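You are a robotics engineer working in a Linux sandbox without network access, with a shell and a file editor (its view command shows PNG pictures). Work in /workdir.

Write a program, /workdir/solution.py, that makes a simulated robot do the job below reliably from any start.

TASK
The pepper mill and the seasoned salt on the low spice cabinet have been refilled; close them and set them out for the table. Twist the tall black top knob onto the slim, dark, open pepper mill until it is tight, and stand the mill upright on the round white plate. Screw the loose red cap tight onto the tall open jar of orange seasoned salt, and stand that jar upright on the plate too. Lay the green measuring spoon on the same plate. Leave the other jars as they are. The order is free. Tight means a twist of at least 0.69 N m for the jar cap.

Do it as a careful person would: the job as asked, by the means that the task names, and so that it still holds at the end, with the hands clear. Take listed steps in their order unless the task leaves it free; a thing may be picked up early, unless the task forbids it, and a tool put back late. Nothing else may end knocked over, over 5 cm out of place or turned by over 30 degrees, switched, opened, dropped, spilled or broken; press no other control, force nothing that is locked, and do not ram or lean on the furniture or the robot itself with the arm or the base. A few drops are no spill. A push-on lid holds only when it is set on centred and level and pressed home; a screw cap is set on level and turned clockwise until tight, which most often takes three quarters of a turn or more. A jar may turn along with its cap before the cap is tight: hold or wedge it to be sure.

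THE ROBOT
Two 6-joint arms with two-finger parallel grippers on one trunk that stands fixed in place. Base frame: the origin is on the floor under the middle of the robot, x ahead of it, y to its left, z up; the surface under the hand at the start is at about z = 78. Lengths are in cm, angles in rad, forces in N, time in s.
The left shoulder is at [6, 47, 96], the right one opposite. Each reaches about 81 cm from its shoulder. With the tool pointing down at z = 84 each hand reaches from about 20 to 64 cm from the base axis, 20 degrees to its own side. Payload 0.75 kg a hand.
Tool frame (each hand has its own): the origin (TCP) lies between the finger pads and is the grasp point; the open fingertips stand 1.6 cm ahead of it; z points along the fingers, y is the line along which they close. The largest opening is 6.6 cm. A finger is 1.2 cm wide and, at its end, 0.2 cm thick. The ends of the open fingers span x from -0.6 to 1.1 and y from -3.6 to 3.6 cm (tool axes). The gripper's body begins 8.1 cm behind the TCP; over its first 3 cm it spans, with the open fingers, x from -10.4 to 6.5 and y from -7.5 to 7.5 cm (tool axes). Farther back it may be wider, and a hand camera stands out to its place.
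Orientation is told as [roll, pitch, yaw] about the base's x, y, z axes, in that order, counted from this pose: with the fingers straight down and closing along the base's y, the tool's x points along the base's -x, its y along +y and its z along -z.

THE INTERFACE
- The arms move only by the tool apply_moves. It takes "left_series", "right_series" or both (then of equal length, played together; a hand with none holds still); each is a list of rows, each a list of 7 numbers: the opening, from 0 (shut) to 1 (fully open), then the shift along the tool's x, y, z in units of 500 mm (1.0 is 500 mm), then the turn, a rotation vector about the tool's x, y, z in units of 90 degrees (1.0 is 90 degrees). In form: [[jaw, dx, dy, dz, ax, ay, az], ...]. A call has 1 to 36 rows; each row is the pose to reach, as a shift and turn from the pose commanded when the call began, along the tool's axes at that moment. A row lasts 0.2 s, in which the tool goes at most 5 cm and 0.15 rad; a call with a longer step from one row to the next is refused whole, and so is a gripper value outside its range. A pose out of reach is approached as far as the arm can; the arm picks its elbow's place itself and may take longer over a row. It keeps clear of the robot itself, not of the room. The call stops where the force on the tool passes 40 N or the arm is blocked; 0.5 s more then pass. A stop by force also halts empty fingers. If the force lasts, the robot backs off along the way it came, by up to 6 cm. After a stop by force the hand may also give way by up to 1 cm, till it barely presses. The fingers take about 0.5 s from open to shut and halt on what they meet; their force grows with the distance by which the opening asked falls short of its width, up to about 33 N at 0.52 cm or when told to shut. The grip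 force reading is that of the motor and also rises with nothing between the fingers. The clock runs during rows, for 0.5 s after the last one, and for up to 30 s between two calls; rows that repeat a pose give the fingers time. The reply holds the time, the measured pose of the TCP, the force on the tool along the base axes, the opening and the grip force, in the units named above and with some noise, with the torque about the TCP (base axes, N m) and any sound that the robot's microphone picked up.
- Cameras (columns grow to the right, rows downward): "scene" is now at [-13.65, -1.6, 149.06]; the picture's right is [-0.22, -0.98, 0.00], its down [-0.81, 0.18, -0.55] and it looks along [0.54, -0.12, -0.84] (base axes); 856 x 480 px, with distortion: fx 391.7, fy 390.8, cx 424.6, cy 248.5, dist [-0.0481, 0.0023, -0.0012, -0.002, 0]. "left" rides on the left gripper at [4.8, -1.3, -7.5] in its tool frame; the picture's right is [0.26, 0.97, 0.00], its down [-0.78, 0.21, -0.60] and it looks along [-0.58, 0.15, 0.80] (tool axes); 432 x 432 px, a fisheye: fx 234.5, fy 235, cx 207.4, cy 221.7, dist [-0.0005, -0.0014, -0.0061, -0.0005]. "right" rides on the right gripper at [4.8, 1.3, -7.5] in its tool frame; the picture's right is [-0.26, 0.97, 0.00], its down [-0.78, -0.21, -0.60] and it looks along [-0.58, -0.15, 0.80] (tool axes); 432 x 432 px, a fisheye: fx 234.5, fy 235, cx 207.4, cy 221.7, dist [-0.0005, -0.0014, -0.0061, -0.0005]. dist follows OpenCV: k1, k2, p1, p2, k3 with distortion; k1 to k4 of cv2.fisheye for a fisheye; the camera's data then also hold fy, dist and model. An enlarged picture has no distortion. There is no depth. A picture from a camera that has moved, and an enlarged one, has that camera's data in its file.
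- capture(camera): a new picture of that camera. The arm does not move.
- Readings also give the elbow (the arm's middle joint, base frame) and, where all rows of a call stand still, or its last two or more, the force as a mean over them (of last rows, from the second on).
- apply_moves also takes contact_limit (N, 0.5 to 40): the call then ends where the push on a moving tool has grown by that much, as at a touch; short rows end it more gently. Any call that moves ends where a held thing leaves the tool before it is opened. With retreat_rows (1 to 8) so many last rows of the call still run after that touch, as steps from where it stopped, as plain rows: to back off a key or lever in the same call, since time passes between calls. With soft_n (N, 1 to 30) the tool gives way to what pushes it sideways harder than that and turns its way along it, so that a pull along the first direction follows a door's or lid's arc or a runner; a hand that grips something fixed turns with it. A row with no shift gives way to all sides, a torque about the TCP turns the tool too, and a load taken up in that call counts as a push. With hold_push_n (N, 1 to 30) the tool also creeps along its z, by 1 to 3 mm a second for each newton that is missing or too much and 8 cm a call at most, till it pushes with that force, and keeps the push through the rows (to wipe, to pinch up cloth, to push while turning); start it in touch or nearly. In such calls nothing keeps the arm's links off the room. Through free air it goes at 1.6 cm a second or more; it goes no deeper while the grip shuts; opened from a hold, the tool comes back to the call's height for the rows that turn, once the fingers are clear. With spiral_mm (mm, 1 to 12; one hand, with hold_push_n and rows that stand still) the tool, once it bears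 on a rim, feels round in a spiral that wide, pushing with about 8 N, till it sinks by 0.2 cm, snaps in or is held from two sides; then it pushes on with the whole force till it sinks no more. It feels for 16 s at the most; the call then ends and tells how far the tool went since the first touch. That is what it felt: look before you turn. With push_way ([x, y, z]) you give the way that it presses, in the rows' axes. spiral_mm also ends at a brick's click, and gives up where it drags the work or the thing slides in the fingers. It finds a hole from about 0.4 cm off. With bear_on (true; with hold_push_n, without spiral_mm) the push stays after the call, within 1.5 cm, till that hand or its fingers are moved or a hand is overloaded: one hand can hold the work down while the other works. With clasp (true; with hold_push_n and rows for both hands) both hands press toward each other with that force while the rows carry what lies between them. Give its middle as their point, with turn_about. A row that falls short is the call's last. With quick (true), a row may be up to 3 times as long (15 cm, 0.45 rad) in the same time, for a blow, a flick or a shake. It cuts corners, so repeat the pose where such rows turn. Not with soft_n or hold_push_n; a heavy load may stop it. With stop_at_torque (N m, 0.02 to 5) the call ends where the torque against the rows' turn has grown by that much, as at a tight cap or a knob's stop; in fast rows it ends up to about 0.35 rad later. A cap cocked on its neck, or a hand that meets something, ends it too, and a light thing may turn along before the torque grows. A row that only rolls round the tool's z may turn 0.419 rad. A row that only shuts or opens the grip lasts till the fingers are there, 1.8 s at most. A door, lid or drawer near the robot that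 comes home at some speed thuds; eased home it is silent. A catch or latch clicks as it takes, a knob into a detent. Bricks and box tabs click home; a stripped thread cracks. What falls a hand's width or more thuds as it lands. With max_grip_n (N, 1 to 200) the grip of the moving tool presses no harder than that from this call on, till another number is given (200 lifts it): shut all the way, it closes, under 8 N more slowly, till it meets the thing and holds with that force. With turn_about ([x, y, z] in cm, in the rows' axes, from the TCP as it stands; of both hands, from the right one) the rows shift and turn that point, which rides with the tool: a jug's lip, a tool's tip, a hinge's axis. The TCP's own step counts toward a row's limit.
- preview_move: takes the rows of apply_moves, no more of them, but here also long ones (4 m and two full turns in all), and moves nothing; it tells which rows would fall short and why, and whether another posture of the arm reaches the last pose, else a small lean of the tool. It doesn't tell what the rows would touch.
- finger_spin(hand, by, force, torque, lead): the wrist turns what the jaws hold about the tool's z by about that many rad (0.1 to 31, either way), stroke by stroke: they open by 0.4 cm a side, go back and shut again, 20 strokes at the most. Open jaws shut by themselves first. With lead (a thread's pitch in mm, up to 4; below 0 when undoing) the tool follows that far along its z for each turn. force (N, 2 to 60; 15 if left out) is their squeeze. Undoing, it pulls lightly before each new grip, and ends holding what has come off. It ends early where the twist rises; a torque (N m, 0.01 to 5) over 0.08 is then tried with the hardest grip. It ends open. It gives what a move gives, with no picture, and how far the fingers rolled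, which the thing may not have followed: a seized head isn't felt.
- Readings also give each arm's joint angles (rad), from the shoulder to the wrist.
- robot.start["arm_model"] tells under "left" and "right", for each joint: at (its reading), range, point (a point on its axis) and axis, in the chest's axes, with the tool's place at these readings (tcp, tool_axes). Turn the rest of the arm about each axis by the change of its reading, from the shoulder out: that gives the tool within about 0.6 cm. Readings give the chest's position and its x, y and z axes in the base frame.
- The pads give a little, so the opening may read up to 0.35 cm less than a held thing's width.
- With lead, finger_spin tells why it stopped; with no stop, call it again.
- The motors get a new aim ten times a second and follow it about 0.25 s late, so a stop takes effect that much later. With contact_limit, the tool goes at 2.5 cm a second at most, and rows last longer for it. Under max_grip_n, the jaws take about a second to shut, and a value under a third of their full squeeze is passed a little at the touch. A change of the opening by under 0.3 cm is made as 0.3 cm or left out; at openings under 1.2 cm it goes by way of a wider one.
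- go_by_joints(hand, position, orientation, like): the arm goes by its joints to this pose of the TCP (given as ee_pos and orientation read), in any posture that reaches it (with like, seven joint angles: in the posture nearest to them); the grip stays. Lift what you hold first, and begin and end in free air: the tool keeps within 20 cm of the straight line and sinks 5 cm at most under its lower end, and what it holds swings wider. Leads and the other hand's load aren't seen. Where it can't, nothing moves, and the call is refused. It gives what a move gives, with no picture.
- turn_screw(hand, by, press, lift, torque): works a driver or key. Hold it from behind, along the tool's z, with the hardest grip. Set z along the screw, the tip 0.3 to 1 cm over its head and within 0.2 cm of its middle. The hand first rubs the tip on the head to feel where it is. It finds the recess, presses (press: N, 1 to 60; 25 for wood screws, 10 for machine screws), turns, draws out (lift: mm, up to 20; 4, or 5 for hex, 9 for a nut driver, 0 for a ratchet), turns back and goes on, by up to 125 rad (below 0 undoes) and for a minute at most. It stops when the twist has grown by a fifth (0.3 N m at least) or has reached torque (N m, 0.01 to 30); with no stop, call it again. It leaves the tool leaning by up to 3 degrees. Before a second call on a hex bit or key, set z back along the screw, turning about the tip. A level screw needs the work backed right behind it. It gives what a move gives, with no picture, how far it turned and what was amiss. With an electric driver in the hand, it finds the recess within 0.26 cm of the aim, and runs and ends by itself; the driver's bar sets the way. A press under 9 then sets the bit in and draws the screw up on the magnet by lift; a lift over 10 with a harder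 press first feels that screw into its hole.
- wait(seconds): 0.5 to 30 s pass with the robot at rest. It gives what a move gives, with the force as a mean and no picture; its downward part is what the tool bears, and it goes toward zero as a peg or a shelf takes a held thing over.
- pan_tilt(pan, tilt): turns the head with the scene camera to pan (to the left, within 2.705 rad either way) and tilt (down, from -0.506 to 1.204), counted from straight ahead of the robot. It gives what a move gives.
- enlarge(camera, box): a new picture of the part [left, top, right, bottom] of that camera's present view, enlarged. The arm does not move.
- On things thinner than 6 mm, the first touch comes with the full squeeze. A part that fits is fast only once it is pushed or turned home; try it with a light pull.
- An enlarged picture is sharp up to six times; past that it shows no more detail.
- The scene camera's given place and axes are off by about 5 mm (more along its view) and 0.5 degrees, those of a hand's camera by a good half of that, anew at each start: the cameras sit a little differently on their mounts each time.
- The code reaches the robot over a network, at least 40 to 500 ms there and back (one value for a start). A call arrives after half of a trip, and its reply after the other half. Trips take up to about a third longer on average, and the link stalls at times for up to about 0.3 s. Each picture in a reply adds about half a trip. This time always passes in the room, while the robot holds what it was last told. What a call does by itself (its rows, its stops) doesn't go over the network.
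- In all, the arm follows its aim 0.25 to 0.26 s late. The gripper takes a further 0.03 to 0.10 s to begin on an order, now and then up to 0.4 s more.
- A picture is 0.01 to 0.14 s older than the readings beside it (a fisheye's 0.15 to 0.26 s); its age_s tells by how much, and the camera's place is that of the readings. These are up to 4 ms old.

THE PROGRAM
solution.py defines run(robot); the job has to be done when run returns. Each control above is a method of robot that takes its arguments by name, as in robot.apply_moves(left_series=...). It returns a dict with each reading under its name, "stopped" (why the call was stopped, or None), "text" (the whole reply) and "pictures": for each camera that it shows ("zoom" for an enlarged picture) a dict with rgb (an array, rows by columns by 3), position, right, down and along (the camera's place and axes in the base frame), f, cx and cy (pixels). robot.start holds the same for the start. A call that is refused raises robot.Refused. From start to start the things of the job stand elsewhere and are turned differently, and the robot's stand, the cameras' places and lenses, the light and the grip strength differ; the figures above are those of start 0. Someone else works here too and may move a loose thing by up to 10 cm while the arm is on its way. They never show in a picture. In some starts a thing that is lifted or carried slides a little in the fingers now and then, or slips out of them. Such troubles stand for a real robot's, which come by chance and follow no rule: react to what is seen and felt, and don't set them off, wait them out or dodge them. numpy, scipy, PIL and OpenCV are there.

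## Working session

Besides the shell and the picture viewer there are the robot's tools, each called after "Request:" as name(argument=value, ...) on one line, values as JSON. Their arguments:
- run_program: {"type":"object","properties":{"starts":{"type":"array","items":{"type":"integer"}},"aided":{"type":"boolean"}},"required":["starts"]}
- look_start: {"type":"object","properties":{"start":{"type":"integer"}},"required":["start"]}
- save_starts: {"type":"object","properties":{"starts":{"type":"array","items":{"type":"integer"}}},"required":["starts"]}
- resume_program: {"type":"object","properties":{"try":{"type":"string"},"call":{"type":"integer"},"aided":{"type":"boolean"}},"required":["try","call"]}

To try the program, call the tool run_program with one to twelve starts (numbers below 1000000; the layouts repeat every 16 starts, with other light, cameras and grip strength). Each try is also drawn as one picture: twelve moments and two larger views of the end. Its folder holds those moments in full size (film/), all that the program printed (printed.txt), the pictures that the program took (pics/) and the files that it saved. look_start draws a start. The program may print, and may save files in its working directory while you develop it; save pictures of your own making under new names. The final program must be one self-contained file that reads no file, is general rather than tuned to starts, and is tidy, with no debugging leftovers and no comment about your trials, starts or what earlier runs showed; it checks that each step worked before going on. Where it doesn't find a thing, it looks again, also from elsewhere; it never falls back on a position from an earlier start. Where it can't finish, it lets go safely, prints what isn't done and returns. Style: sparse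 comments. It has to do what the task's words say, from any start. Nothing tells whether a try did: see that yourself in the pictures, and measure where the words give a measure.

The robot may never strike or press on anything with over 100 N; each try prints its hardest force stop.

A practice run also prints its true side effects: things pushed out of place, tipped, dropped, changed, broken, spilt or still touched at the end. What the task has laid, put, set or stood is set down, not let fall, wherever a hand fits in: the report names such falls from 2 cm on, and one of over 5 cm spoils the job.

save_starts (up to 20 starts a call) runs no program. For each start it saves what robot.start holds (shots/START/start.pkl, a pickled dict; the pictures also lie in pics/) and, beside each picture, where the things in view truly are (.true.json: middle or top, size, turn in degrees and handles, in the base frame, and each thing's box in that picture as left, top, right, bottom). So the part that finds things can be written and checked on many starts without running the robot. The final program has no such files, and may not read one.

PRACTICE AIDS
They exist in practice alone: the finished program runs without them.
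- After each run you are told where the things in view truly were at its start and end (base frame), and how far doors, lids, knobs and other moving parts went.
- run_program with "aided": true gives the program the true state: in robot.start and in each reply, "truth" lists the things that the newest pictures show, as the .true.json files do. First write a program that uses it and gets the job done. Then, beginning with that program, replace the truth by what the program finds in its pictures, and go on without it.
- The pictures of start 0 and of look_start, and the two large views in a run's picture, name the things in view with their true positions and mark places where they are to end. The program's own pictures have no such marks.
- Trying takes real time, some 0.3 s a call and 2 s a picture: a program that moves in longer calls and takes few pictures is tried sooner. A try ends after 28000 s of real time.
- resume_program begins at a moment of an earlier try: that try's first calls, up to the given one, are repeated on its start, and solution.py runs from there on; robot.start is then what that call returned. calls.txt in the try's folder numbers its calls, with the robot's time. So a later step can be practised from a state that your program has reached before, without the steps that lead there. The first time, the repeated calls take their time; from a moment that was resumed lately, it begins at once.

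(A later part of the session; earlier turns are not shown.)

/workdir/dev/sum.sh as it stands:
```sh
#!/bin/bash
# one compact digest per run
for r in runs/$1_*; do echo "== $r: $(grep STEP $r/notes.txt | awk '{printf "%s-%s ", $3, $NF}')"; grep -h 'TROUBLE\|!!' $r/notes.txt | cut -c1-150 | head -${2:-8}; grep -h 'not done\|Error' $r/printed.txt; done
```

Request:
run_program(starts=[1,2,3,4,5,6,8,10,11,12,13,14], aided=true)

```text
start 1: the program ran to its end; ended at 819 s after 425 calls; force stops 0; side effects: none; picture: runs/020_start1/film.png
truly, at the start (base frame, cm): peppercorns jar middle [32.7, -7.7, 84.2], turned -25.0 degrees; dinner plate middle [51.0, -5.0, 79.2], turned -90.0 degrees; seasoned salt jar middle [29.0, 4.6, 86.4], turned -95.0 degrees; teaspoon measure middle [26.0, -23.1, 78.4], turned -66.0 degrees; jar cap middle [45.0, -27.0, 93.5], turned -72.0 degrees; spray cap middle [27.0, -39.0, 97.0], turned -75.0 degrees; jar cap middle [28.0, 12.0, 79.1], turned -90.0 degrees; meat tenderizer jar middle [45.0, -27.0, 86.1], turned -72.0 degrees; jar cap middle [27.0, -3.0, 79.8], turned -90.0 degrees; jar cap middle [53.0, -30.4, 94.5], turned -72.0 degrees; jar cap middle [43.0, -41.8, 97.0], turned -72.0 degrees; cooking spray can middle [27.0, -39.0, 88.0], turned -75.0 degrees; jar cap middle [30.0, -43.9, 89.5], turned -72.0 degrees; ranch mix box middle [62.1, -23.3, 103.3], turned -90.0 degrees; minced onion jar middle [53.0, -30.4, 86.6], turned -72.0 degrees; garlic powder jar middle [63.7, -18.7, 105.6], turned -57.0 degrees
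truly, at the end (base frame, cm): peppercorns jar middle [52.4, -9.9, 84.8], turned -47.0 degrees; dinner plate middle [51.0, -5.0, 79.2], turned -90.0 degrees; seasoned salt jar middle [48.3, -2.0, 87.0], turned -79.0 degrees; teaspoon measure middle [51.0, -6.3, 79.0], turned -137.0 degrees; spray cap middle [27.0, -39.0, 97.0], turned -75.0 degrees; jar cap middle [30.0, -43.9, 89.5], turned -72.0 degrees; cooking spray can middle [27.0, -39.0, 88.0], turned -75.0 degrees; jar cap middle [43.0, -41.8, 97.0], turned -72.0 degrees; jar cap middle [45.0, -27.0, 93.5], turned -72.0 degrees; popcorn salt jar middle [30.0, -43.9, 84.1], turned -72.0 degrees; jar cap middle [33.0, -48.0, 85.7], turned -72.0 degrees; steak seasoning jar middle [43.0, -41.8, 87.9], turned -72.0 degrees; white pepper jar middle [33.0, -48.0, 82.1], turned -72.0 degrees; jar cap middle [53.0, -30.4, 94.5], turned -72.0 degrees; meat tenderizer jar middle [45.0, -27.0, 86.1], turned -72.0 degrees; jar cap middle [53.0, -45.9, 96.5], turned -72.0 degrees
the salt jar has moved

start 2: the program ran to its end; ended at 713 s after 425 calls; force stops 0; side effects: none; picture: runs/020_start2/film.png
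truly, at the start (base frame, cm): peppercorns jar middle [28.2, 1.2, 84.2], turned 153.0 degrees; dinner plate middle [51.0, 5.0, 79.2], turned -90.0 degrees; seasoned salt jar middle [29.4, 14.3, 86.4], turned 171.0 degrees; teaspoon measure middle [34.5, -17.1, 78.4], turned 166.0 degrees; spray cap middle [27.0, -29.0, 97.0], turned -75.0 degrees; jar cap middle [45.0, -17.0, 93.5], turned -72.0 degrees; meat tenderizer jar middle [45.0, -17.0, 86.1], turned -72.0 degrees; jar cap middle [27.0, 7.0, 79.8], turned -90.0 degrees; cooking spray can middle [27.0, -29.0, 88.0], turned -75.0 degrees; jar cap middle [28.0, 22.0, 79.1], turned -90.0 degrees; jar cap middle [43.0, -31.8, 97.0], turned -72.0 degrees; jar cap middle [53.0, -20.4, 94.5], turned -72.0 degrees; jar cap middle [30.0, -33.9, 89.5], turned -72.0 degrees; jar cap middle [63.7, 10.0, 111.1], turned -45.0 degrees; celery salt jar middle [63.7, 10.0, 106.0], turned -45.0 degrees; steak seasoning jar middle [43.0, -31.8, 87.9], turned -72.0 degrees
truly, at the end (base frame, cm): peppercorns jar middle [54.9, 1.7, 84.8], turned -156.0 degrees; dinner plate middle [51.0, 5.0, 79.2], turned -90.0 degrees; seasoned salt jar middle [47.9, 7.7, 87.0], turned -174.0 degrees; teaspoon measure middle [50.0, 2.4, 79.0], turned -132.0 degrees; spray cap middle [27.0, -29.0, 97.0], turned -75.0 degrees; jar cap middle [30.0, -33.9, 89.5], turned -72.0 degrees; cooking spray can middle [27.0, -29.0, 88.0], turned -75.0 degrees; jar cap middle [43.0, -31.8, 97.0], turned -72.0 degrees; jar cap middle [33.0, -38.0, 85.7], turned -72.0 degrees; popcorn salt jar middle [30.0, -33.9, 84.1], turned -72.0 degrees; white pepper jar middle [33.0, -38.0, 82.1], turned -72.0 degrees; steak seasoning jar middle [43.0, -31.8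, 87.9], turned -72.0 degrees; jar cap middle [45.0, -17.0, 93.5], turned -72.0 degrees; jar cap middle [53.0, -35.9, 96.5], turned -72.0 degrees; jar cap middle [53.0, -20.4, 94.5], turned -72.0 degrees; meat tenderizer jar middle [45.0, -17.0, 86.1], turned -72.0 degrees

start 3: the program ran to its end; ended at 564 s after 364 calls; force stops 0; side effects: none; picture: runs/020_start3/film.png
truly, at the start (base frame, cm): peppercorns jar middle [30.9, -11.2, 84.2], turned 136.0 degrees; dinner plate middle [51.0, -5.0, 79.2], turned -90.0 degrees; seasoned salt jar middle [39.5, 16.6, 86.4], turned 4.0 degrees; teaspoon measure middle [30.2, -29.3, 78.4], turned 177.0 degrees; jar cap middle [28.0, 12.0, 79.1], turned -90.0 degrees; jar cap middle [45.0, -27.0, 93.5], turned -72.0 degrees; jar cap middle [27.0, -3.0, 79.8], turned -90.0 degrees; spray cap middle [27.0, -39.0, 97.0], turned -75.0 degrees; celery salt jar middle [63.7, 0.0, 106.0], turned -45.0 degrees; jar cap middle [63.7, 0.0, 111.1], turned -45.0 degrees; meat tenderizer jar middle [45.0, -27.0, 86.1], turned -72.0 degrees; onion salt jar middle [63.7, 5.1, 120.5], turned -52.0 degrees; jar cap middle [53.0, -30.4, 94.5], turned -72.0 degrees; bay leaves jar middle [63.7, -5.6, 106.0], turned -48.0 degrees; jar cap middle [63.7, -5.6, 111.0], turned -48.0 degrees; garlic pepper jar middle [63.4, -0.4, 121.4], turned -58.0 degrees
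truly, at the end (base frame, cm): peppercorns jar middle [53.3, -8.7, 84.8], turned 55.0 degrees; dinner plate middle [51.0, -5.0, 79.2], turned -90.0 degrees; seasoned salt jar middle [48.0, -2.1, 87.0], turned 14.0 degrees; teaspoon measure middle [51.0, -6.2, 79.0], turned 44.0 degrees; spray cap middle [27.0, -39.0, 97.0], turned -75.0 degrees; jar cap middle [30.0, -43.9, 89.5], turned -72.0 degrees; cooking spray can middle [27.0, -39.0, 88.0], turned -75.0 degrees; jar cap middle [43.0, -41.8, 97.0], turned -72.0 degrees; jar cap middle [45.0, -27.0, 93.5], turned -72.0 degrees; popcorn salt jar middle [30.0, -43.9, 84.1], turned -72.0 degrees; jar cap middle [33.0, -48.0, 85.7], turned -72.0 degrees; steak seasoning jar middle [43.0, -41.8, 87.9], turned -72.0 degrees; white pepper jar middle [33.0, -48.0, 82.1], turned -72.0 degrees; jar cap middle [53.0, -30.4, 94.5], turned -72.0 degrees; meat tenderizer jar middle [45.0, -27.0, 86.1], turned -72.0 degrees; jar cap middle [53.0, -45.9, 96.5], turned -72.0 degrees

start 4: the program ran to its end; ended at 607 s after 368 calls; force stops 0; side effects: none; picture: runs/020_start4/film.png
truly, at the start (base frame, cm): peppercorns jar middle [25.9, -10.2, 84.2], turned 71.0 degrees; dinner plate middle [51.0, -5.0, 79.2], turned -90.0 degrees; seasoned salt jar middle [40.2, 13.9, 86.4], turned 32.0 degrees; teaspoon measure middle [24.6, -24.9, 78.4], turned 100.0 degrees; jar cap middle [45.0, -27.0, 93.5], turned -72.0 degrees; meat tenderizer jar middle [45.0, -27.0, 86.1], turned -72.0 degrees; spray cap middle [27.0, -39.0, 97.0], turned -75.0 degrees; jar cap middle [53.0, -30.4, 94.5], turned -72.0 degrees; jar cap middle [27.0, -3.0, 79.8], turned -90.0 degrees; jar cap middle [43.0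, -41.8, 97.0], turned -72.0 degrees; ranch mix box middle [62.1, -23.3, 103.3], turned -90.0 degrees; jar cap middle [28.0, 12.0, 79.1], turned -90.0 degrees; garlic powder jar middle [63.7, -18.7, 105.6], turned -57.0 degrees; jar cap middle [63.7, -18.7, 110.3], turned -57.0 degrees; cooking spray can middle [27.0, -39.0, 88.0], turned -75.0 degrees; bay leaves jar middle [63.7, -5.6, 106.0], turned -48.0 degrees
truly, at the end (base frame, cm): peppercorns jar middle [52.4, -9.9, 84.8], turned 18.0 degrees; dinner plate middle [51.0, -5.0, 79.2], turned -90.0 degrees; seasoned salt jar middle [48.0, -2.2, 87.0], turned 2.0 degrees; teaspoon measure middle [50.8, -6.2, 79.0], turned -137.0 degrees; spray cap middle [27.0, -39.0, 97.0], turned -75.0 degrees; jar cap middle [30.0, -43.9, 89.5], turned -72.0 degrees; cooking spray can middle [27.0, -39.0, 88.0], turned -75.0 degrees; jar cap middle [43.0, -41.8, 97.0], turned -72.0 degrees; jar cap middle [45.0, -27.0, 93.5], turned -72.0 degrees; popcorn salt jar middle [30.0, -43.9, 84.1], turned -72.0 degrees; jar cap middle [33.0, -48.0, 85.7], turned -72.0 degrees; steak seasoning jar middle [43.0, -41.8, 87.9], turned -72.0 degrees; white pepper jar middle [33.0, -48.0, 82.1], turned -72.0 degrees; jar cap middle [53.0, -30.4, 94.5], turned -72.0 degrees; meat tenderizer jar middle [45.0, -27.0, 86.1], turned -72.0 degrees; jar cap middle [53.0, -45.9, 96.5], turned -72.0 degrees
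truly, parts that move: wide spice cabinet drawer slides from 0 (shut) to 300 (open) mm: 0 at the start, 0 to 0 on the way, 0 at the end

start 5: the program ran to its end; ended at 842 s after 398 calls; force stops 0; side effects: none; picture: runs/020_start5/film.png
truly, at the start (base frame, cm): peppercorns jar middle [33.5, -7.6, 84.2], turned 78.0 degrees; dinner plate middle [56.0, 0.0, 79.2], turned -90.0 degrees; seasoned salt jar middle [43.9, 20.8, 86.4], turned 95.0 degrees; teaspoon measure middle [40.0, -21.8, 78.4], turned -71.0 degrees; jar cap middle [32.0, 2.0, 79.8], turned -90.0 degrees; spray cap middle [32.0, -34.0, 97.0], turned -75.0 degrees; jar cap middle [50.0, -22.0, 93.5], turned -72.0 degrees; cooking spray can middle [32.0, -34.0, 88.0], turned -75.0 degrees; meat tenderizer jar middle [50.0, -22.0, 86.1], turned -72.0 degrees; jar cap middle [33.0, 17.0, 79.1], turned -90.0 degrees; jar cap middle [35.0, -38.9, 89.5], turned -72.0 degrees; jar cap middle [58.0, -25.4, 94.5], turned -72.0 degrees; jar cap middle [48.0, -36.8, 97.0], turned -72.0 degrees; popcorn salt jar middle [35.0, -38.9, 84.1], turned -72.0 degrees; steak seasoning jar middle [48.0, -36.8, 87.9], turned -72.0 degrees; minced onion jar middle [58.0, -25.4, 86.6], turned -72.0 degrees
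truly, at the end (base frame, cm): peppercorns jar middle [59.6, -3.7, 84.8], turned 89.0 degrees; dinner plate middle [56.0, 0.0, 79.2], turned -90.0 degrees; seasoned salt jar middle [53.0, 3.2, 87.0], turned 51.0 degrees; teaspoon measure middle [54.7, -2.4, 79.0], turned -137.0 degrees; spray cap middle [32.0, -34.0, 97.0], turned -75.0 degrees; jar cap middle [35.0, -38.9, 89.5], turned -72.0 degrees; cooking spray can middle [32.0, -34.0, 88.0], turned -75.0 degrees; jar cap middle [48.0, -36.8, 97.0], turned -72.0 degrees; popcorn salt jar middle [35.0, -38.9, 84.1], turned -72.0 degrees; jar cap middle [38.0, -43.0, 85.7], turned -72.0 degrees; white pepper jar middle [38.0, -43.0, 82.1], turned -72.0 degrees; jar cap middle [50.0, -22.0, 93.5], turned -72.0 degrees; steak seasoning jar middle [48.0, -36.8, 87.9], turned -72.0 degrees; jar cap middle [58.0, -40.9, 96.5], turned -72.0 degrees; meat tenderizer jar middle [50.0, -22.0, 86.1], turned -72.0 degrees; jar cap middle [58.0, -25.4, 94.5], turned -72.0 degrees
truly, parts that move: wide spice cabinet drawer slides from 0 (shut) to 300 (open) mm: 0 at the start, 0 to 0 on the way, 0 at the end

start 6: the program ran to its end; ended at 708 s after 393 calls; force stops 0; side effects: none; picture: runs/020_start6/film.png
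truly, at the start (base frame, cm): peppercorns jar middle [28.8, -7.5, 84.2], turned 154.0 degrees; dinner plate middle [50.9, 11.8, 79.2], turned 5.0 degrees; seasoned salt jar middle [28.3, 8.9, 86.4], turned 127.0 degrees; teaspoon measure middle [38.1, -19.4, 78.4], turned -99.0 degrees; jar cap middle [28.0, 17.0, 79.1], turned -90.0 degrees; jar cap middle [45.0, -22.0, 93.5], turned -72.0 degrees; jar cap middle [27.0, 2.0, 79.8], turned -90.0 degrees; spray cap middle [27.0, -34.0, 97.0], turned -75.0 degrees; celery salt jar middle [63.7, 5.0, 106.0], turned -45.0 degrees; meat tenderizer jar middle [45.0, -22.0, 86.1], turned -72.0 degrees; jar cap middle [63.7, 5.0, 111.1], turned -45.0 degrees; jar cap middle [53.0, -25.4, 94.5], turned -72.0 degrees; onion salt jar middle [63.7, 10.1, 120.5], turned -52.0 degrees; bay leaves jar middle [63.7, -0.6, 106.0], turned -48.0 degrees; jar cap middle [63.7, -0.6, 111.0], turned -48.0 degrees; jar cap middle [43.0, -36.8, 97.0], turned -72.0 degrees
truly, at the end (base frame, cm): peppercorns jar middle [51.0, 6.4, 84.8], turned 179.0 degrees; dinner plate middle [50.9, 11.8, 79.2], turned 5.0 degrees; seasoned salt jar middle [48.7, 15.3, 87.0], turned 154.0 degrees; teaspoon measure middle [50.6, 10.6, 79.0], turned 30.0 degrees; spray cap middle [27.0, -34.0, 97.0], turned -75.0 degrees; jar cap middle [30.0, -38.9, 89.5], turned -72.0 degrees; cooking spray can middle [27.0, -34.0, 88.0], turned -75.0 degrees; jar cap middle [43.0, -36.8, 97.0], turned -72.0 degrees; jar cap middle [33.0, -43.0, 85.7], turned -72.0 degrees; popcorn salt jar middle [30.0, -38.9, 84.1], turned -72.0 degrees; jar cap middle [45.0, -22.0, 93.5], turned -72.0 degrees; steak seasoning jar middle [43.0, -36.8, 87.9], turned -72.0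 degrees; white pepper jar middle [33.0, -43.0, 82.1], turned -72.0 degrees; jar cap middle [53.0, -40.9, 96.5], turned -72.0 degrees; jar cap middle [48.7, 15.3, 94.6], turned 98.0 degrees; jar cap middle [53.0, -25.4, 94.5], turned -72.0 degrees
truly, parts that move: wide spice cabinet drawer slides from 0 (shut) to 300 (open) mm: 0 at the start, 0 to 0 on the way, 0 at the end
no free way for the right hand

start 8: the program ran to its end; ended at 701 s after 398 calls; force stops 0; side effects: none; picture: runs/020_start8/film.png
truly, at the start (base frame, cm): peppercorns jar middle [33.6, -8.6, 84.2], turned -87.0 degrees; dinner plate middle [51.0, 0.0, 79.2], turned -90.0 degrees; seasoned salt jar middle [34.0, 10.0, 86.4], turned -90.0 degrees; teaspoon measure middle [27.8, -22.8, 78.4], turned 15.0 degrees; jar cap middle [45.0, -22.0, 93.5], turned -72.0 degrees; spray cap middle [27.0, -34.0, 97.0], turned -75.0 degrees; meat tenderizer jar middle [45.0, -22.0, 86.1], turned -72.0 degrees; jar cap middle [53.0, -25.4, 94.5], turned -72.0 degrees; jar cap middle [43.0, -36.8, 97.0], turned -72.0 degrees; jar cap middle [28.0, 17.0, 79.1], turned -90.0 degrees; cooking spray can middle [27.0, -34.0, 88.0], turned -75.0 degrees; jar cap middle [30.0, -38.9, 89.5], turned -72.0 degrees; jar cap middle [27.0, 2.0, 79.8], turned -90.0 degrees; ranch mix box middle [62.1, -18.3, 103.3], turned -90.0 degrees; minced onion jar middle [53.0, -25.4, 86.6], turned -72.0 degrees; steak seasoning jar middle [43.0, -36.8, 87.9], turned -72.0 degrees
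truly, at the end (base frame, cm): peppercorns jar middle [52.7, -4.9, 84.8], turned -104.0 degrees; dinner plate middle [51.0, 0.0, 79.2], turned -90.0 degrees; seasoned salt jar middle [48.1, 2.9, 87.0], turned -119.0 degrees; teaspoon measure middle [51.1, -1.4, 79.0], turned -134.0 degrees; spray cap middle [27.0, -34.0, 97.0], turned -75.0 degrees; jar cap middle [30.0, -38.9, 89.5], turned -72.0 degrees; cooking spray can middle [27.0, -34.0, 88.0], turned -75.0 degrees; jar cap middle [43.0, -36.8, 97.0], turned -72.0 degrees; jar cap middle [33.0, -43.0, 85.7], turned -72.0 degrees; popcorn salt jar middle [30.0, -38.9, 84.1], turned -72.0 degrees; jar cap middle [45.0, -22.0, 93.5], turned -72.0 degrees; steak seasoning jar middle [43.0, -36.8, 87.9], turned -72.0 degrees; white pepper jar middle [33.0, -43.0, 82.1], turned -72.0 degrees; jar cap middle [53.0, -40.9, 96.5], turned -72.0 degrees; jar cap middle [53.0, -25.4, 94.5], turned -72.0 degrees; meat tenderizer jar middle [45.0, -22.0, 86.1], turned -72.0 degrees
the spoon slipped out of the right hand

start 10: the program ran to its end; ended at 558 s after 356 calls; force stops 0; side effects: none; picture: runs/020_start10/film.png
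truly, at the start (base frame, cm): peppercorns jar middle [27.2, -6.5, 84.2], turned -29.0 degrees; dinner plate middle [51.0, 0.0, 79.2], turned -90.0 degrees; seasoned salt jar middle [38.9, 18.1, 86.4], turned -93.0 degrees; teaspoon measure middle [32.5, -18.7, 78.4], turned -102.0 degrees; jar cap middle [45.0, -22.0, 93.5], turned -72.0 degrees; spray cap middle [27.0, -34.0, 97.0], turned -75.0 degrees; jar cap middle [28.0, 17.0, 79.1], turned -90.0 degrees; jar cap middle [27.0, 2.0, 79.8], turned -90.0 degrees; meat tenderizer jar middle [45.0, -22.0, 86.1], turned -72.0 degrees; cooking spray can middle [27.0, -34.0, 88.0], turned -75.0 degrees; jar cap middle [53.0, -25.4, 94.5], turned -72.0 degrees; jar cap middle [43.0, -36.8, 97.0], turned -72.0 degrees; jar cap middle [30.0, -38.9, 89.5], turned -72.0 degrees; celery salt jar middle [63.7, 5.0, 106.0], turned -45.0 degrees; jar cap middle [63.7, 5.0, 111.1], turned -45.0 degrees; onion salt jar middle [63.7, 10.1, 120.5], turned -52.0 degrees
truly, at the end (base frame, cm): peppercorns jar middle [54.7, -3.8, 84.8], turned 19.0 degrees; dinner plate middle [51.0, 0.0, 79.2], turned -90.0 degrees; seasoned salt jar middle [48.1, 2.8, 87.0], turned -94.0 degrees; teaspoon measure middle [51.1, -1.2, 79.0], turned 45.0 degrees; spray cap middle [27.0, -34.0, 97.0], turned -75.0 degrees; jar cap middle [30.0, -38.9, 89.5], turned -72.0 degrees; cooking spray can middle [27.0, -34.0, 88.0], turned -75.0 degrees; jar cap middle [43.0, -36.8, 97.0], turned -72.0 degrees; jar cap middle [33.0, -43.0, 85.7], turned -72.0 degrees; popcorn salt jar middle [30.0, -38.9, 84.1], turned -72.0 degrees; jar cap middle [45.0, -22.0, 93.5], turned -72.0 degrees; steak seasoning jar middle [43.0, -36.8, 87.9], turned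 -72.0 degrees; white pepper jar middle [33.0, -43.0, 82.1], turned -72.0 degrees; jar cap middle [53.0, -40.9, 96.5], turned -72.0 degrees; jar cap middle [53.0, -25.4, 94.5], turned -72.0 degrees; meat tenderizer jar middle [45.0, -22.0, 86.1], turned -72.0 degrees
truly, parts that move: wide spice cabinet drawer slides from 0 (shut) to 300 (open) mm: 0 at the start, 0 to 0 on the way, 0 at the end

start 11: the program ran to its end; ended at 667 s after 386 calls; force stops 0; side effects: none; picture: runs/020_start11/film.png
truly, at the start (base frame, cm): peppercorns jar middle [23.5, -3.7, 84.2], turned 98.0 degrees; dinner plate middle [51.0, 0.0, 79.2], turned -90.0 degrees; seasoned salt jar middle [34.0, 10.0, 86.4], turned -90.0 degrees; teaspoon measure middle [24.9, -15.0, 78.3], turned -10.0 degrees; spray cap middle [27.0, -34.0, 97.0], turned -75.0 degrees; jar cap middle [28.0, 17.0, 79.1], turned -90.0 degrees; jar cap middle [45.0, -22.0, 93.5], turned -72.0 degrees; jar cap middle [27.0, 2.0, 79.8], turned -90.0 degrees; meat tenderizer jar middle [45.0, -22.0, 86.1], turned -72.0 degrees; jar cap middle [43.0, -36.8, 97.0], turned -72.0 degrees; cooking spray can middle [27.0, -34.0, 88.0], turned -75.0 degrees; jar cap middle [53.0, -25.4, 94.5], turned -72.0 degrees; celery salt jar middle [63.7, 5.0, 106.0], turned -45.0 degrees; jar cap middle [63.7, 5.0, 111.1], turned -45.0 degrees; jar cap middle [30.0, -38.9, 89.5], turned -72.0 degrees; onion salt jar middle [63.7, 10.1, 120.5], turned -52.0 degrees
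truly, at the end (base frame, cm): peppercorns jar middle [52.8, -4.9, 84.8], turned 31.0 degrees; dinner plate middle [51.0, 0.0, 79.2], turned -90.0 degrees; seasoned salt jar middle [47.7, 2.8, 87.0], turned -113.0 degrees; teaspoon measure middle [51.0, -1.1, 79.0], turned -133.0 degrees; spray cap middle [27.0, -34.0, 97.0], turned -75.0 degrees; jar cap middle [30.0, -38.9, 89.5], turned -72.0 degrees; cooking spray can middle [27.0, -34.0, 88.0], turned -75.0 degrees; jar cap middle [43.0, -36.8, 97.0], turned -72.0 degrees; jar cap middle [33.0, -43.0, 85.7], turned -72.0 degrees; popcorn salt jar middle [30.0, -38.9, 84.1], turned -72.0 degrees; jar cap middle [45.0, -22.0, 93.5], turned -72.0 degrees; steak seasoning jar middle [43.0, -36.8, 87.9], turned -72.0 degrees; white pepper jar middle [33.0, -43.0, 82.1], turned -72.0 degrees; jar cap middle [53.0, -40.9, 96.5], turned -72.0 degrees; jar cap middle [53.0, -25.4, 94.5], turned -72.0 degrees; meat tenderizer jar middle [45.0, -22.0, 86.1], turned -72.0 degrees
truly, parts that move: wide spice cabinet drawer slides from 0 (shut) to 300 (open) mm: 0 at the start, 0 to 0 on the way, 0 at the end

start 12: the program ran to its end; ended at 567 s after 343 calls; force stops 0; side effects: none; picture: runs/020_start12/film.png
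truly, at the start (base frame, cm): peppercorns jar middle [28.7, -10.8, 84.2], turned 31.0 degrees; dinner plate middle [51.0, -5.0, 79.2], turned -90.0 degrees; seasoned salt jar middle [36.1, 14.1, 86.4], turned -64.0 degrees; teaspoon measure middle [25.2, -21.9, 78.3], turned 22.0 degrees; jar cap middle [45.0, -27.0, 93.5], turned -72.0 degrees; spray cap middle [27.0, -39.0, 97.0], turned -75.0 degrees; jar cap middle [28.0, 12.0, 79.1], turned -90.0 degrees; jar cap middle [43.0, -41.8, 97.0], turned -72.0 degrees; jar cap middle [53.0, -30.4, 94.5], turned -72.0 degrees; jar cap middle [27.0, -3.0, 79.8], turned -90.0 degrees; meat tenderizer jar middle [45.0, -27.0, 86.1], turned -72.0 degrees; jar cap middle [63.7, -18.8, 110.3], turned -57.0 degrees; ranch mix box middle [62.1, -23.4, 103.3], turned -90.0 degrees; cooking spray can middle [27.0, -39.0, 88.0], turned -75.0 degrees; garlic powder jar middle [63.7, -18.8, 105.6], turned -57.0 degrees; chili powder jar middle [63.6, -16.5, 120.8], turned -70.0 degrees
truly, at the end (base frame, cm): peppercorns jar middle [55.7, -7.3, 84.8], turned -49.0 degrees; dinner plate middle [51.0, -5.0, 79.2], turned -90.0 degrees; seasoned salt jar middle [47.5, -3.2, 87.0], turned -84.0 degrees; teaspoon measure middle [51.5, -6.3, 79.0], turned 65.0 degrees; spray cap middle [27.0, -39.0, 97.0], turned -75.0 degrees; jar cap middle [30.0, -43.9, 89.5], turned -72.0 degrees; cooking spray can middle [27.0, -39.0, 88.0], turned -75.0 degrees; jar cap middle [43.0, -41.8, 97.0], turned -72.0 degrees; jar cap middle [45.0, -27.0, 93.5], turned -72.0 degrees; popcorn salt jar middle [30.0, -43.9, 84.1], turned -72.0 degrees; jar cap middle [33.0, -48.0, 85.7], turned -72.0 degrees; steak seasoning jar middle [43.0, -41.8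, 87.9], turned -72.0 degrees; meat tenderizer jar middle [45.0, -27.0, 86.1], turned -72.0 degrees; jar cap middle [53.0, -30.4, 94.5], turned -72.0 degrees; jar cap middle [53.0, -45.9, 96.5], turned -72.0 degrees; minced onion jar middle [53.0, -30.4, 86.6], turned -72.0 degrees
truly, parts that move: wide spice cabinet drawer slides from 0 (shut) to 300 (open) mm: 0 at the start, 0 to 0 on the way, 0 at the end

start 13: the program ran to its end; ended at 687 s after 377 calls; force stops 0; side effects: none; picture: runs/020_start13/film.png
truly, at the start (base frame, cm): peppercorns jar middle [34.1, -1.2, 84.2], turned 102.0 degrees; dinner plate middle [51.0, 0.0, 79.2], turned -90.0 degrees; seasoned salt jar middle [37.9, 20.1, 86.4], turned 167.0 degrees; teaspoon measure middle [34.6, -21.9, 78.4], turned 17.0 degrees; jar cap middle [45.0, -22.0, 93.5], turned -72.0 degrees; spray cap middle [27.0, -34.0, 97.0], turned -75.0 degrees; jar cap middle [27.0, 2.0, 79.8], turned -90.0 degrees; meat tenderizer jar middle [45.0, -22.0, 86.1], turned -72.0 degrees; jar cap middle [28.0, 17.0, 79.1], turned -90.0 degrees; jar cap middle [53.0, -25.4, 94.5], turned -72.0 degrees; cooking spray can middle [27.0, -34.0, 88.0], turned -75.0 degrees; jar cap middle [43.0, -36.8, 97.0], turned -72.0 degrees; onion salt jar middle [63.7, 10.1, 120.5], turned -52.0 degrees; jar cap middle [30.0, -38.9, 89.5], turned -72.0 degrees; ranch mix box middle [62.1, -18.3, 103.3], turned -90.0 degrees; garlic powder jar middle [63.7, -13.7, 105.6], turned -57.0 degrees
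truly, at the end (base frame, cm): peppercorns jar middle [54.7, -3.6, 84.8], turned 103.0 degrees; dinner plate middle [51.0, 0.0, 79.2], turned -90.0 degrees; seasoned salt jar middle [47.9, 2.9, 87.0], turned 152.0 degrees; teaspoon measure middle [51.2, -1.1, 79.0], turned 46.0 degrees; spray cap middle [27.0, -34.0, 97.0], turned -75.0 degrees; jar cap middle [30.0, -38.9, 89.5], turned -72.0 degrees; cooking spray can middle [27.0, -34.0, 88.0], turned -75.0 degrees; jar cap middle [43.0, -36.8, 97.0], turned -72.0 degrees; jar cap middle [33.0, -43.0, 85.7], turned -72.0 degrees; popcorn salt jar middle [30.0, -38.9, 84.1], turned -72.0 degrees; jar cap middle [45.0, -22.0, 93.5], turned -72.0 degrees; steak seasoning jar middle [43.0, -36.8, 87.9], turned -72.0 degrees; white pepper jar middle [33.0, -43.0, 82.1], turned -72.0 degrees; jar cap middle [53.0, -40.9, 96.5], turned -72.0 degrees; jar cap middle [53.0, -25.4, 94.5], turned -72.0 degrees; meat tenderizer jar middle [45.0, -22.0, 86.1], turned -72.0 degrees

start 14: the program ran to its end; ended at 580 s after 356 calls; force stops 0; side effects: none; picture: runs/020_start14/film.png
truly, at the start (base frame, cm): peppercorns jar middle [29.8, -4.1, 84.2], turned 58.0 degrees; dinner plate middle [51.0, 0.0, 79.2], turned -90.0 degrees; seasoned salt jar middle [36.0, 18.3, 86.4], turned -160.0 degrees; teaspoon measure middle [27.0, -18.5, 78.4], turned -36.0 degrees; jar cap middle [45.0, -22.0, 93.5], turned -72.0 degrees; spray cap middle [27.0, -34.0, 97.0], turned -75.0 degrees; meat tenderizer jar middle [45.0, -22.0, 86.1], turned -72.0 degrees; jar cap middle [53.0, -25.4, 94.5], turned -72.0 degrees; jar cap middle [43.0, -36.8, 97.0], turned -72.0 degrees; jar cap middle [28.0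, 17.0, 79.1], turned -90.0 degrees; jar cap middle [27.0, 2.0, 79.8], turned -90.0 degrees; ranch mix box middle [62.1, -18.4, 103.3], turned -90.0 degrees; cooking spray can middle [27.0, -34.0, 88.0], turned -75.0 degrees; garlic powder jar middle [63.7, -13.8, 105.6], turned -57.0 degrees; minced onion jar middle [53.0, -25.4, 86.6], turned -72.0 degrees; jar cap middle [63.7, -13.8, 110.3], turned -57.0 degrees
truly, at the end (base frame, cm): peppercorns jar middle [52.8, -4.8, 84.8], turned 58.0 degrees; dinner plate middle [51.0, 0.0, 79.2], turned -90.0 degrees; seasoned salt jar middle [47.9, 2.8, 87.0], turned -164.0 degrees; teaspoon measure middle [51.1, -1.2, 79.0], turned 47.0 degrees; spray cap middle [27.0, -34.0, 97.0], turned -75.0 degrees; jar cap middle [30.0, -38.9, 89.5], turned -72.0 degrees; cooking spray can middle [27.0, -34.0, 88.0], turned -75.0 degrees; jar cap middle [43.0, -36.8, 97.0], turned -72.0 degrees; jar cap middle [33.0, -43.0, 85.7], turned -72.0 degrees; popcorn salt jar middle [30.0, -38.9, 84.1], turned -72.0 degrees; jar cap middle [45.0, -22.0, 93.5], turned -72.0 degrees; steak seasoning jar middle [43.0, -36.8, 87.9], turned -72.0 degrees; white pepper jar middle [33.0, -43.0, 82.1], turned -72.0 degrees; jar cap middle [53.0, -40.9, 96.5], turned -72.0 degrees; jar cap middle [53.0, -25.4, 94.5], turned -72.0 degrees; meat tenderizer jar middle [45.0, -22.0, 86.1], turned -72.0 degrees
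truly, parts that move: wide spice cabinet drawer slides from 0 (shut) to 300 (open) mm: 0 at the start, 0 to 0 on the way, 0 at the end
```

```bash
cd /workdir; dev/sum.sh 020
```

```text
== runs/020_start1: lay-spoon move-jar move-jar close-jar tighten-jar stand-jar close-mill tighten-mill stand-mill 
TROUBLE 213.2 the salt jar has moved
== runs/020_start10: lay-spoon close-jar close-mill tighten-mill stand-mill tighten-jar stand-jar 
== runs/020_start11: lay-spoon close-jar close-mill tighten-jar stand-jar move-mill tighten-mill stand-mill 
== runs/020_start12: lay-spoon close-jar close-mill tighten-mill stand-mill tighten-jar stand-jar 
== runs/020_start13: close-jar close-mill tighten-mill tighten-jar move-spoon lay-spoon stand-mill stand-jar 
== runs/020_start14: lay-spoon close-jar close-mill tighten-mill stand-mill tighten-jar stand-jar 
== runs/020_start2: lay-spoon move-jar close-jar close-mill tighten-mill stand-mill move-jar tighten-jar stand-jar 
== runs/020_start3: close-jar lay-spoon close-mill tighten-mill stand-mill tighten-jar stand-jar 
== runs/020_start4: lay-spoon close-jar close-mill tighten-mill stand-mill tighten-jar stand-jar 
== runs/020_start5: close-jar close-mill tighten-mill move-jar tighten-jar move-spoon lay-spoon stand-mill stand-jar 
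== runs/020_start6: move-jar close-jar close-mill tighten-mill tighten-jar move-spoon lay-spoon stand-mill stand-jar 
TROUBLE 549.5 no free way for the right hand
== runs/020_start8: close-jar close-mill lay-spoon tighten-jar move-spoon lay-spoon stand-jar tighten-mill stand-mill 
  !! 319.9 apply_moves stopped in row 6 (right hand): the held thing left the tool; the commanded pose is now the measured one
TROUBLE 319.9 the spoon slipped out of the right hand
```

```bash
cd /workdir && grep -h -- '-> True\|-> False' runs/020_*/notes.txt | sed -E 's/\[[-0-9. ]*, [-0-9. ]*, ([0-9.]*)\]/z\1/g; s/yaw -?[0-9]* //g; s/  +/ /g' | awk '{$1="";print}' | cut -c1-150; grep -B6 -A7 TROUBLE runs/020_start1/notes.txt | cut -c1-170;  grep -B3 -A6 TROUBLE runs/020_start6/notes.txt | cut -c1-170; grep -B3 -A4 TROUBLE runs/020_start8/notes.txt | cut -c1-170
```

```text
 True 268 [ 0.05 -0.01 0.03 0.06 0.06 0.27 0.39 0.56 0.67 0.78 0.87 1.01] red cap z94.0 tilt 0 | salt jar z86.4 tilt 0
 True 280 [0.11 0.14 0.17 0.27 0.3 0.24 0.37 0.36 0.37 0.41 0.58 0.73] knob z88.9 tilt 0 | pepper mill z84.2 tilt 0
 True 286 [0.19 0.22 0.34 0.33 0.39 0.3 0.43 0.59 0.44 0.47 0.39 0.39] knob z88.9 tilt 0 | pepper mill z84.2 tilt 0
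 True 264 [0.09 0.08 0.09 0.07 0.05 0.09 0.34 0.5 0.66 0.79 0.97 1.05] red cap z94.0 tilt 0 | salt jar z86.4 tilt 0
 True 270 [0.04 0.06 0.06 0.02 0.32 0.45 0.64 0.73 0.85 0.95 0.98 1.02] red cap z94.0 tilt 0 | salt jar z86.4 tilt 0
 True 282 [0.09 0.08 0.16 0.29 0.25 0.3 0.33 0.35 0.35 0.58 0.7 0.82] knob z88.9 tilt 0 | pepper mill z84.2 tilt 0
 True 282 [0.17 0.23 0.28 0.33 0.31 0.33 0.29 0.38 0.28 0.51 0.69 0.64] knob z88.9 tilt 0 | pepper mill z84.2 tilt 0
 True 265 [0.03 0.08 0.08 0.03 0.03 0.26 0.45 0.62 0.76 0.84 0.99 1.1 ] red cap z94.0 tilt 0 | salt jar z86.4 tilt 0
 True 300 [0.1 0.21 0.27 0.3 0.32 0.31 0.34 0.71 0.65 0.65 0.63 0.71] knob z88.9 tilt 0 | pepper mill z84.2 tilt 0
 True 265 [ 0.05 0.02 -0.02 0.03 0.02 0.02 0.38 0.53 0.68 0.8 0.91 1.05] red cap z94.0 tilt 0 | salt jar z86.4 tilt 0
 True 278 [ 0.04 -0. 0.02 0.04 0.11 0.27 0.3 0.35 0.36 0.24 0.59 0.74] knob z88.9 tilt 0 | pepper mill z84.2 tilt 0
 True 268 [0.03 0.04 0.04 0.13 0.31 0.47 0.62 0.67 0.83 0.91 0.99 1.03] red cap z94.0 tilt 0 | salt jar z86.4 tilt 0
 True 283 [0.12 0.26 0.24 0.18 0.3 0.27 0.29 0.28 0.6 0.55 0.43 0.44] knob z88.9 tilt 0 | pepper mill z84.2 tilt 0
 True 265 [ 0.03 -0.03 -0.03 0.07 0.04 0.01 0.37 0.47 0.68 0.8 0.92 1.06] red cap z94.0 tilt 0 | salt jar z86.4 tilt 0
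 True 283 [0.14 0.25 0.23 0.28 0.29 0.34 0.35 0.35 0.36 0.31 0.43 0.5 ] knob z88.9 tilt 0 | pepper mill z84.2 tilt 0
 True 273 [0.05 0.01 0.1 0.39 0.51 0.61 0.72 0.78 0.89 0.97 0.99 1.02] red cap z94.0 tilt 0 | salt jar z86.4 tilt 0
 True 278 [0.15 0.21 0.27 0.27 0.34 0.33 0.37 0.38 0.33 0.35 0.38 0.52] knob z88.9 tilt 0 | pepper mill z84.2 tilt 0
 True 278 [-0.01 0.02 0.04 0.05 0.04 0.21 0.31 0.49 0.67 0.79 0.9 1.01] red cap z94.0 tilt 0 | salt jar z86.4 tilt 0
 True 330 [0.09 0.23 0.26 0.32 0.35 0.34 0.59 0.7 0.59 0.51 0.7 0.75] knob z88.9 tilt 0 | pepper mill z84.2 tilt 0
 True 271 [0.05 0.03 0.02 0.06 0.45 0.54 0.69 0.82 0.99 0.82 0.88 1.09] red cap z94.0 tilt 0 | salt jar z86.4 tilt 0
 True 277 [0.06 0.06 0.21 0.21 0.27 0.28 0.36 0.38 0.39 0.39 0.57 0.72] knob z88.9 tilt 0 | pepper mill z84.2 tilt 0
 True 267 [0.06 0.11 0.11 0.1 0.3 0.4 0.51 0.68 0.76 0.9 0.97 1.11] red cap z94.0 tilt 0 | salt jar z86.4 tilt 0
 True 264 [0.05 0.01 0.02 0.03 0.06 0.03 0.39 0.49 0.68 0.77 0.99 1.16] red cap z94.0 tilt 0 | salt jar z86.4 tilt 0
 True 283 [0.19 0.16 0.29 0.32 0.3 0.31 0.42 0.39 0.56 0.56 0.51 0.61] knob z88.9 tilt 0 | pepper mill z84.2 tilt 0
  -> spoon [51.0, -6.3, 79.0] yaw -137 tilt 6
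  refit spoon [50.73 -5.67 78.6 ] moved [0.39 0.08 0.03] 0.74 48
make way ('salt jar', 'left', array([32.,  4., 78.])) 21.9 from 84.0
STEP 189.3 move salt jar
  refit salt jar [28.5  4.7 78. ] moved [ 0.07 -0.21  0.  ] 0.32 52
  search salt jar [ 45.22 -12.49  79.81] [-0.01  0.01  1.  ] 0.35 0.40 52
TROUBLE 213.2 the salt jar has moved
  refit salt jar [ 45.22 -12.49  79.81] moved [0. 0. 0.] 0.00 52
  search salt jar [28.43  4.91 78.  ] [ 0. -0.  1.] 0.67 0.79 52
make way ('salt jar', 'left', array([32.,  4., 78.])) 22.2 from 84.0
STEP 222.3 move salt jar
  refit salt jar [29.02  3.82 78.  ] moved [ 0.59 -1.09  0.  ] 0.21 52
  search salt jar [ 28.52 -12.15  78.  ] [-0.  0.  1.] 0.26 0.29 37
  refit salt jar [28.7   4.91 78.  ] moved [ 0.26 -0.    0.  ] 0.42 104
make way ('spoon', 'right', array([32.,  7., 78.])) 14.3 from 42.0
STEP 530.5 move spoon
grasp spoon right pitch 52 miss [0.05 0.02 0.04] width 1.01 spoon [38.1, -19.4, 78.4] yaw -99 tilt 6
TROUBLE 549.5 no free way for the right hand
  grip spoon [2.76 0.   0.45] change [ 1.06  0.   -0.99] turn [ 0. -0.  0.] 0.68 60
put spoon [32. 10. 78.] miss [0.12 0.14 0.33] spoon [32.4, 10.3, 78.4] yaw 65 tilt 6
  -> spoon [32.4, 10.3, 78.4] yaw 65 tilt 6
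  refit spoon [32.24 10.18 78.  ] moved [0.24 0.18 0.  ] 0.85 48
STEP 586.9 lay spoon
grasp spoon left pitch 62 miss [ 0.    0.02 -0.1 ] width 1.03 spoon [32.3, 10.3, 78.4] yaw 65 tilt 6
  refit spoon [ 27.31 -22.65  78.  ] moved [-0.34  0.08  0.  ] 0.81 48
grasp spoon right pitch 62 miss [0.03 0.04 0.08] width 1.04 spoon [27.5, -22.8, 78.4] yaw 13 tilt 6
  !! 319.9 apply_moves stopped in row 6 (right hand): the held thing left the tool; the commanded pose is now the measured one
TROUBLE 319.9 the spoon slipped out of the right hand
  search spoon [ 27.16 -22.9   78.  ] [-0.  0.  1.] 0.61 0.78 44
STEP 328.8 tighten salt jar
  refit salt jar [33.93 10.28 78.  ] moved [-0.01  0.29  0.  ] 0.58 48
grasp salt jar right pitch 10 miss [-0.05  0.13  0.09] width 5.45 salt jar [34.0, 10.1, 86.4] yaw -89 tilt 0
```

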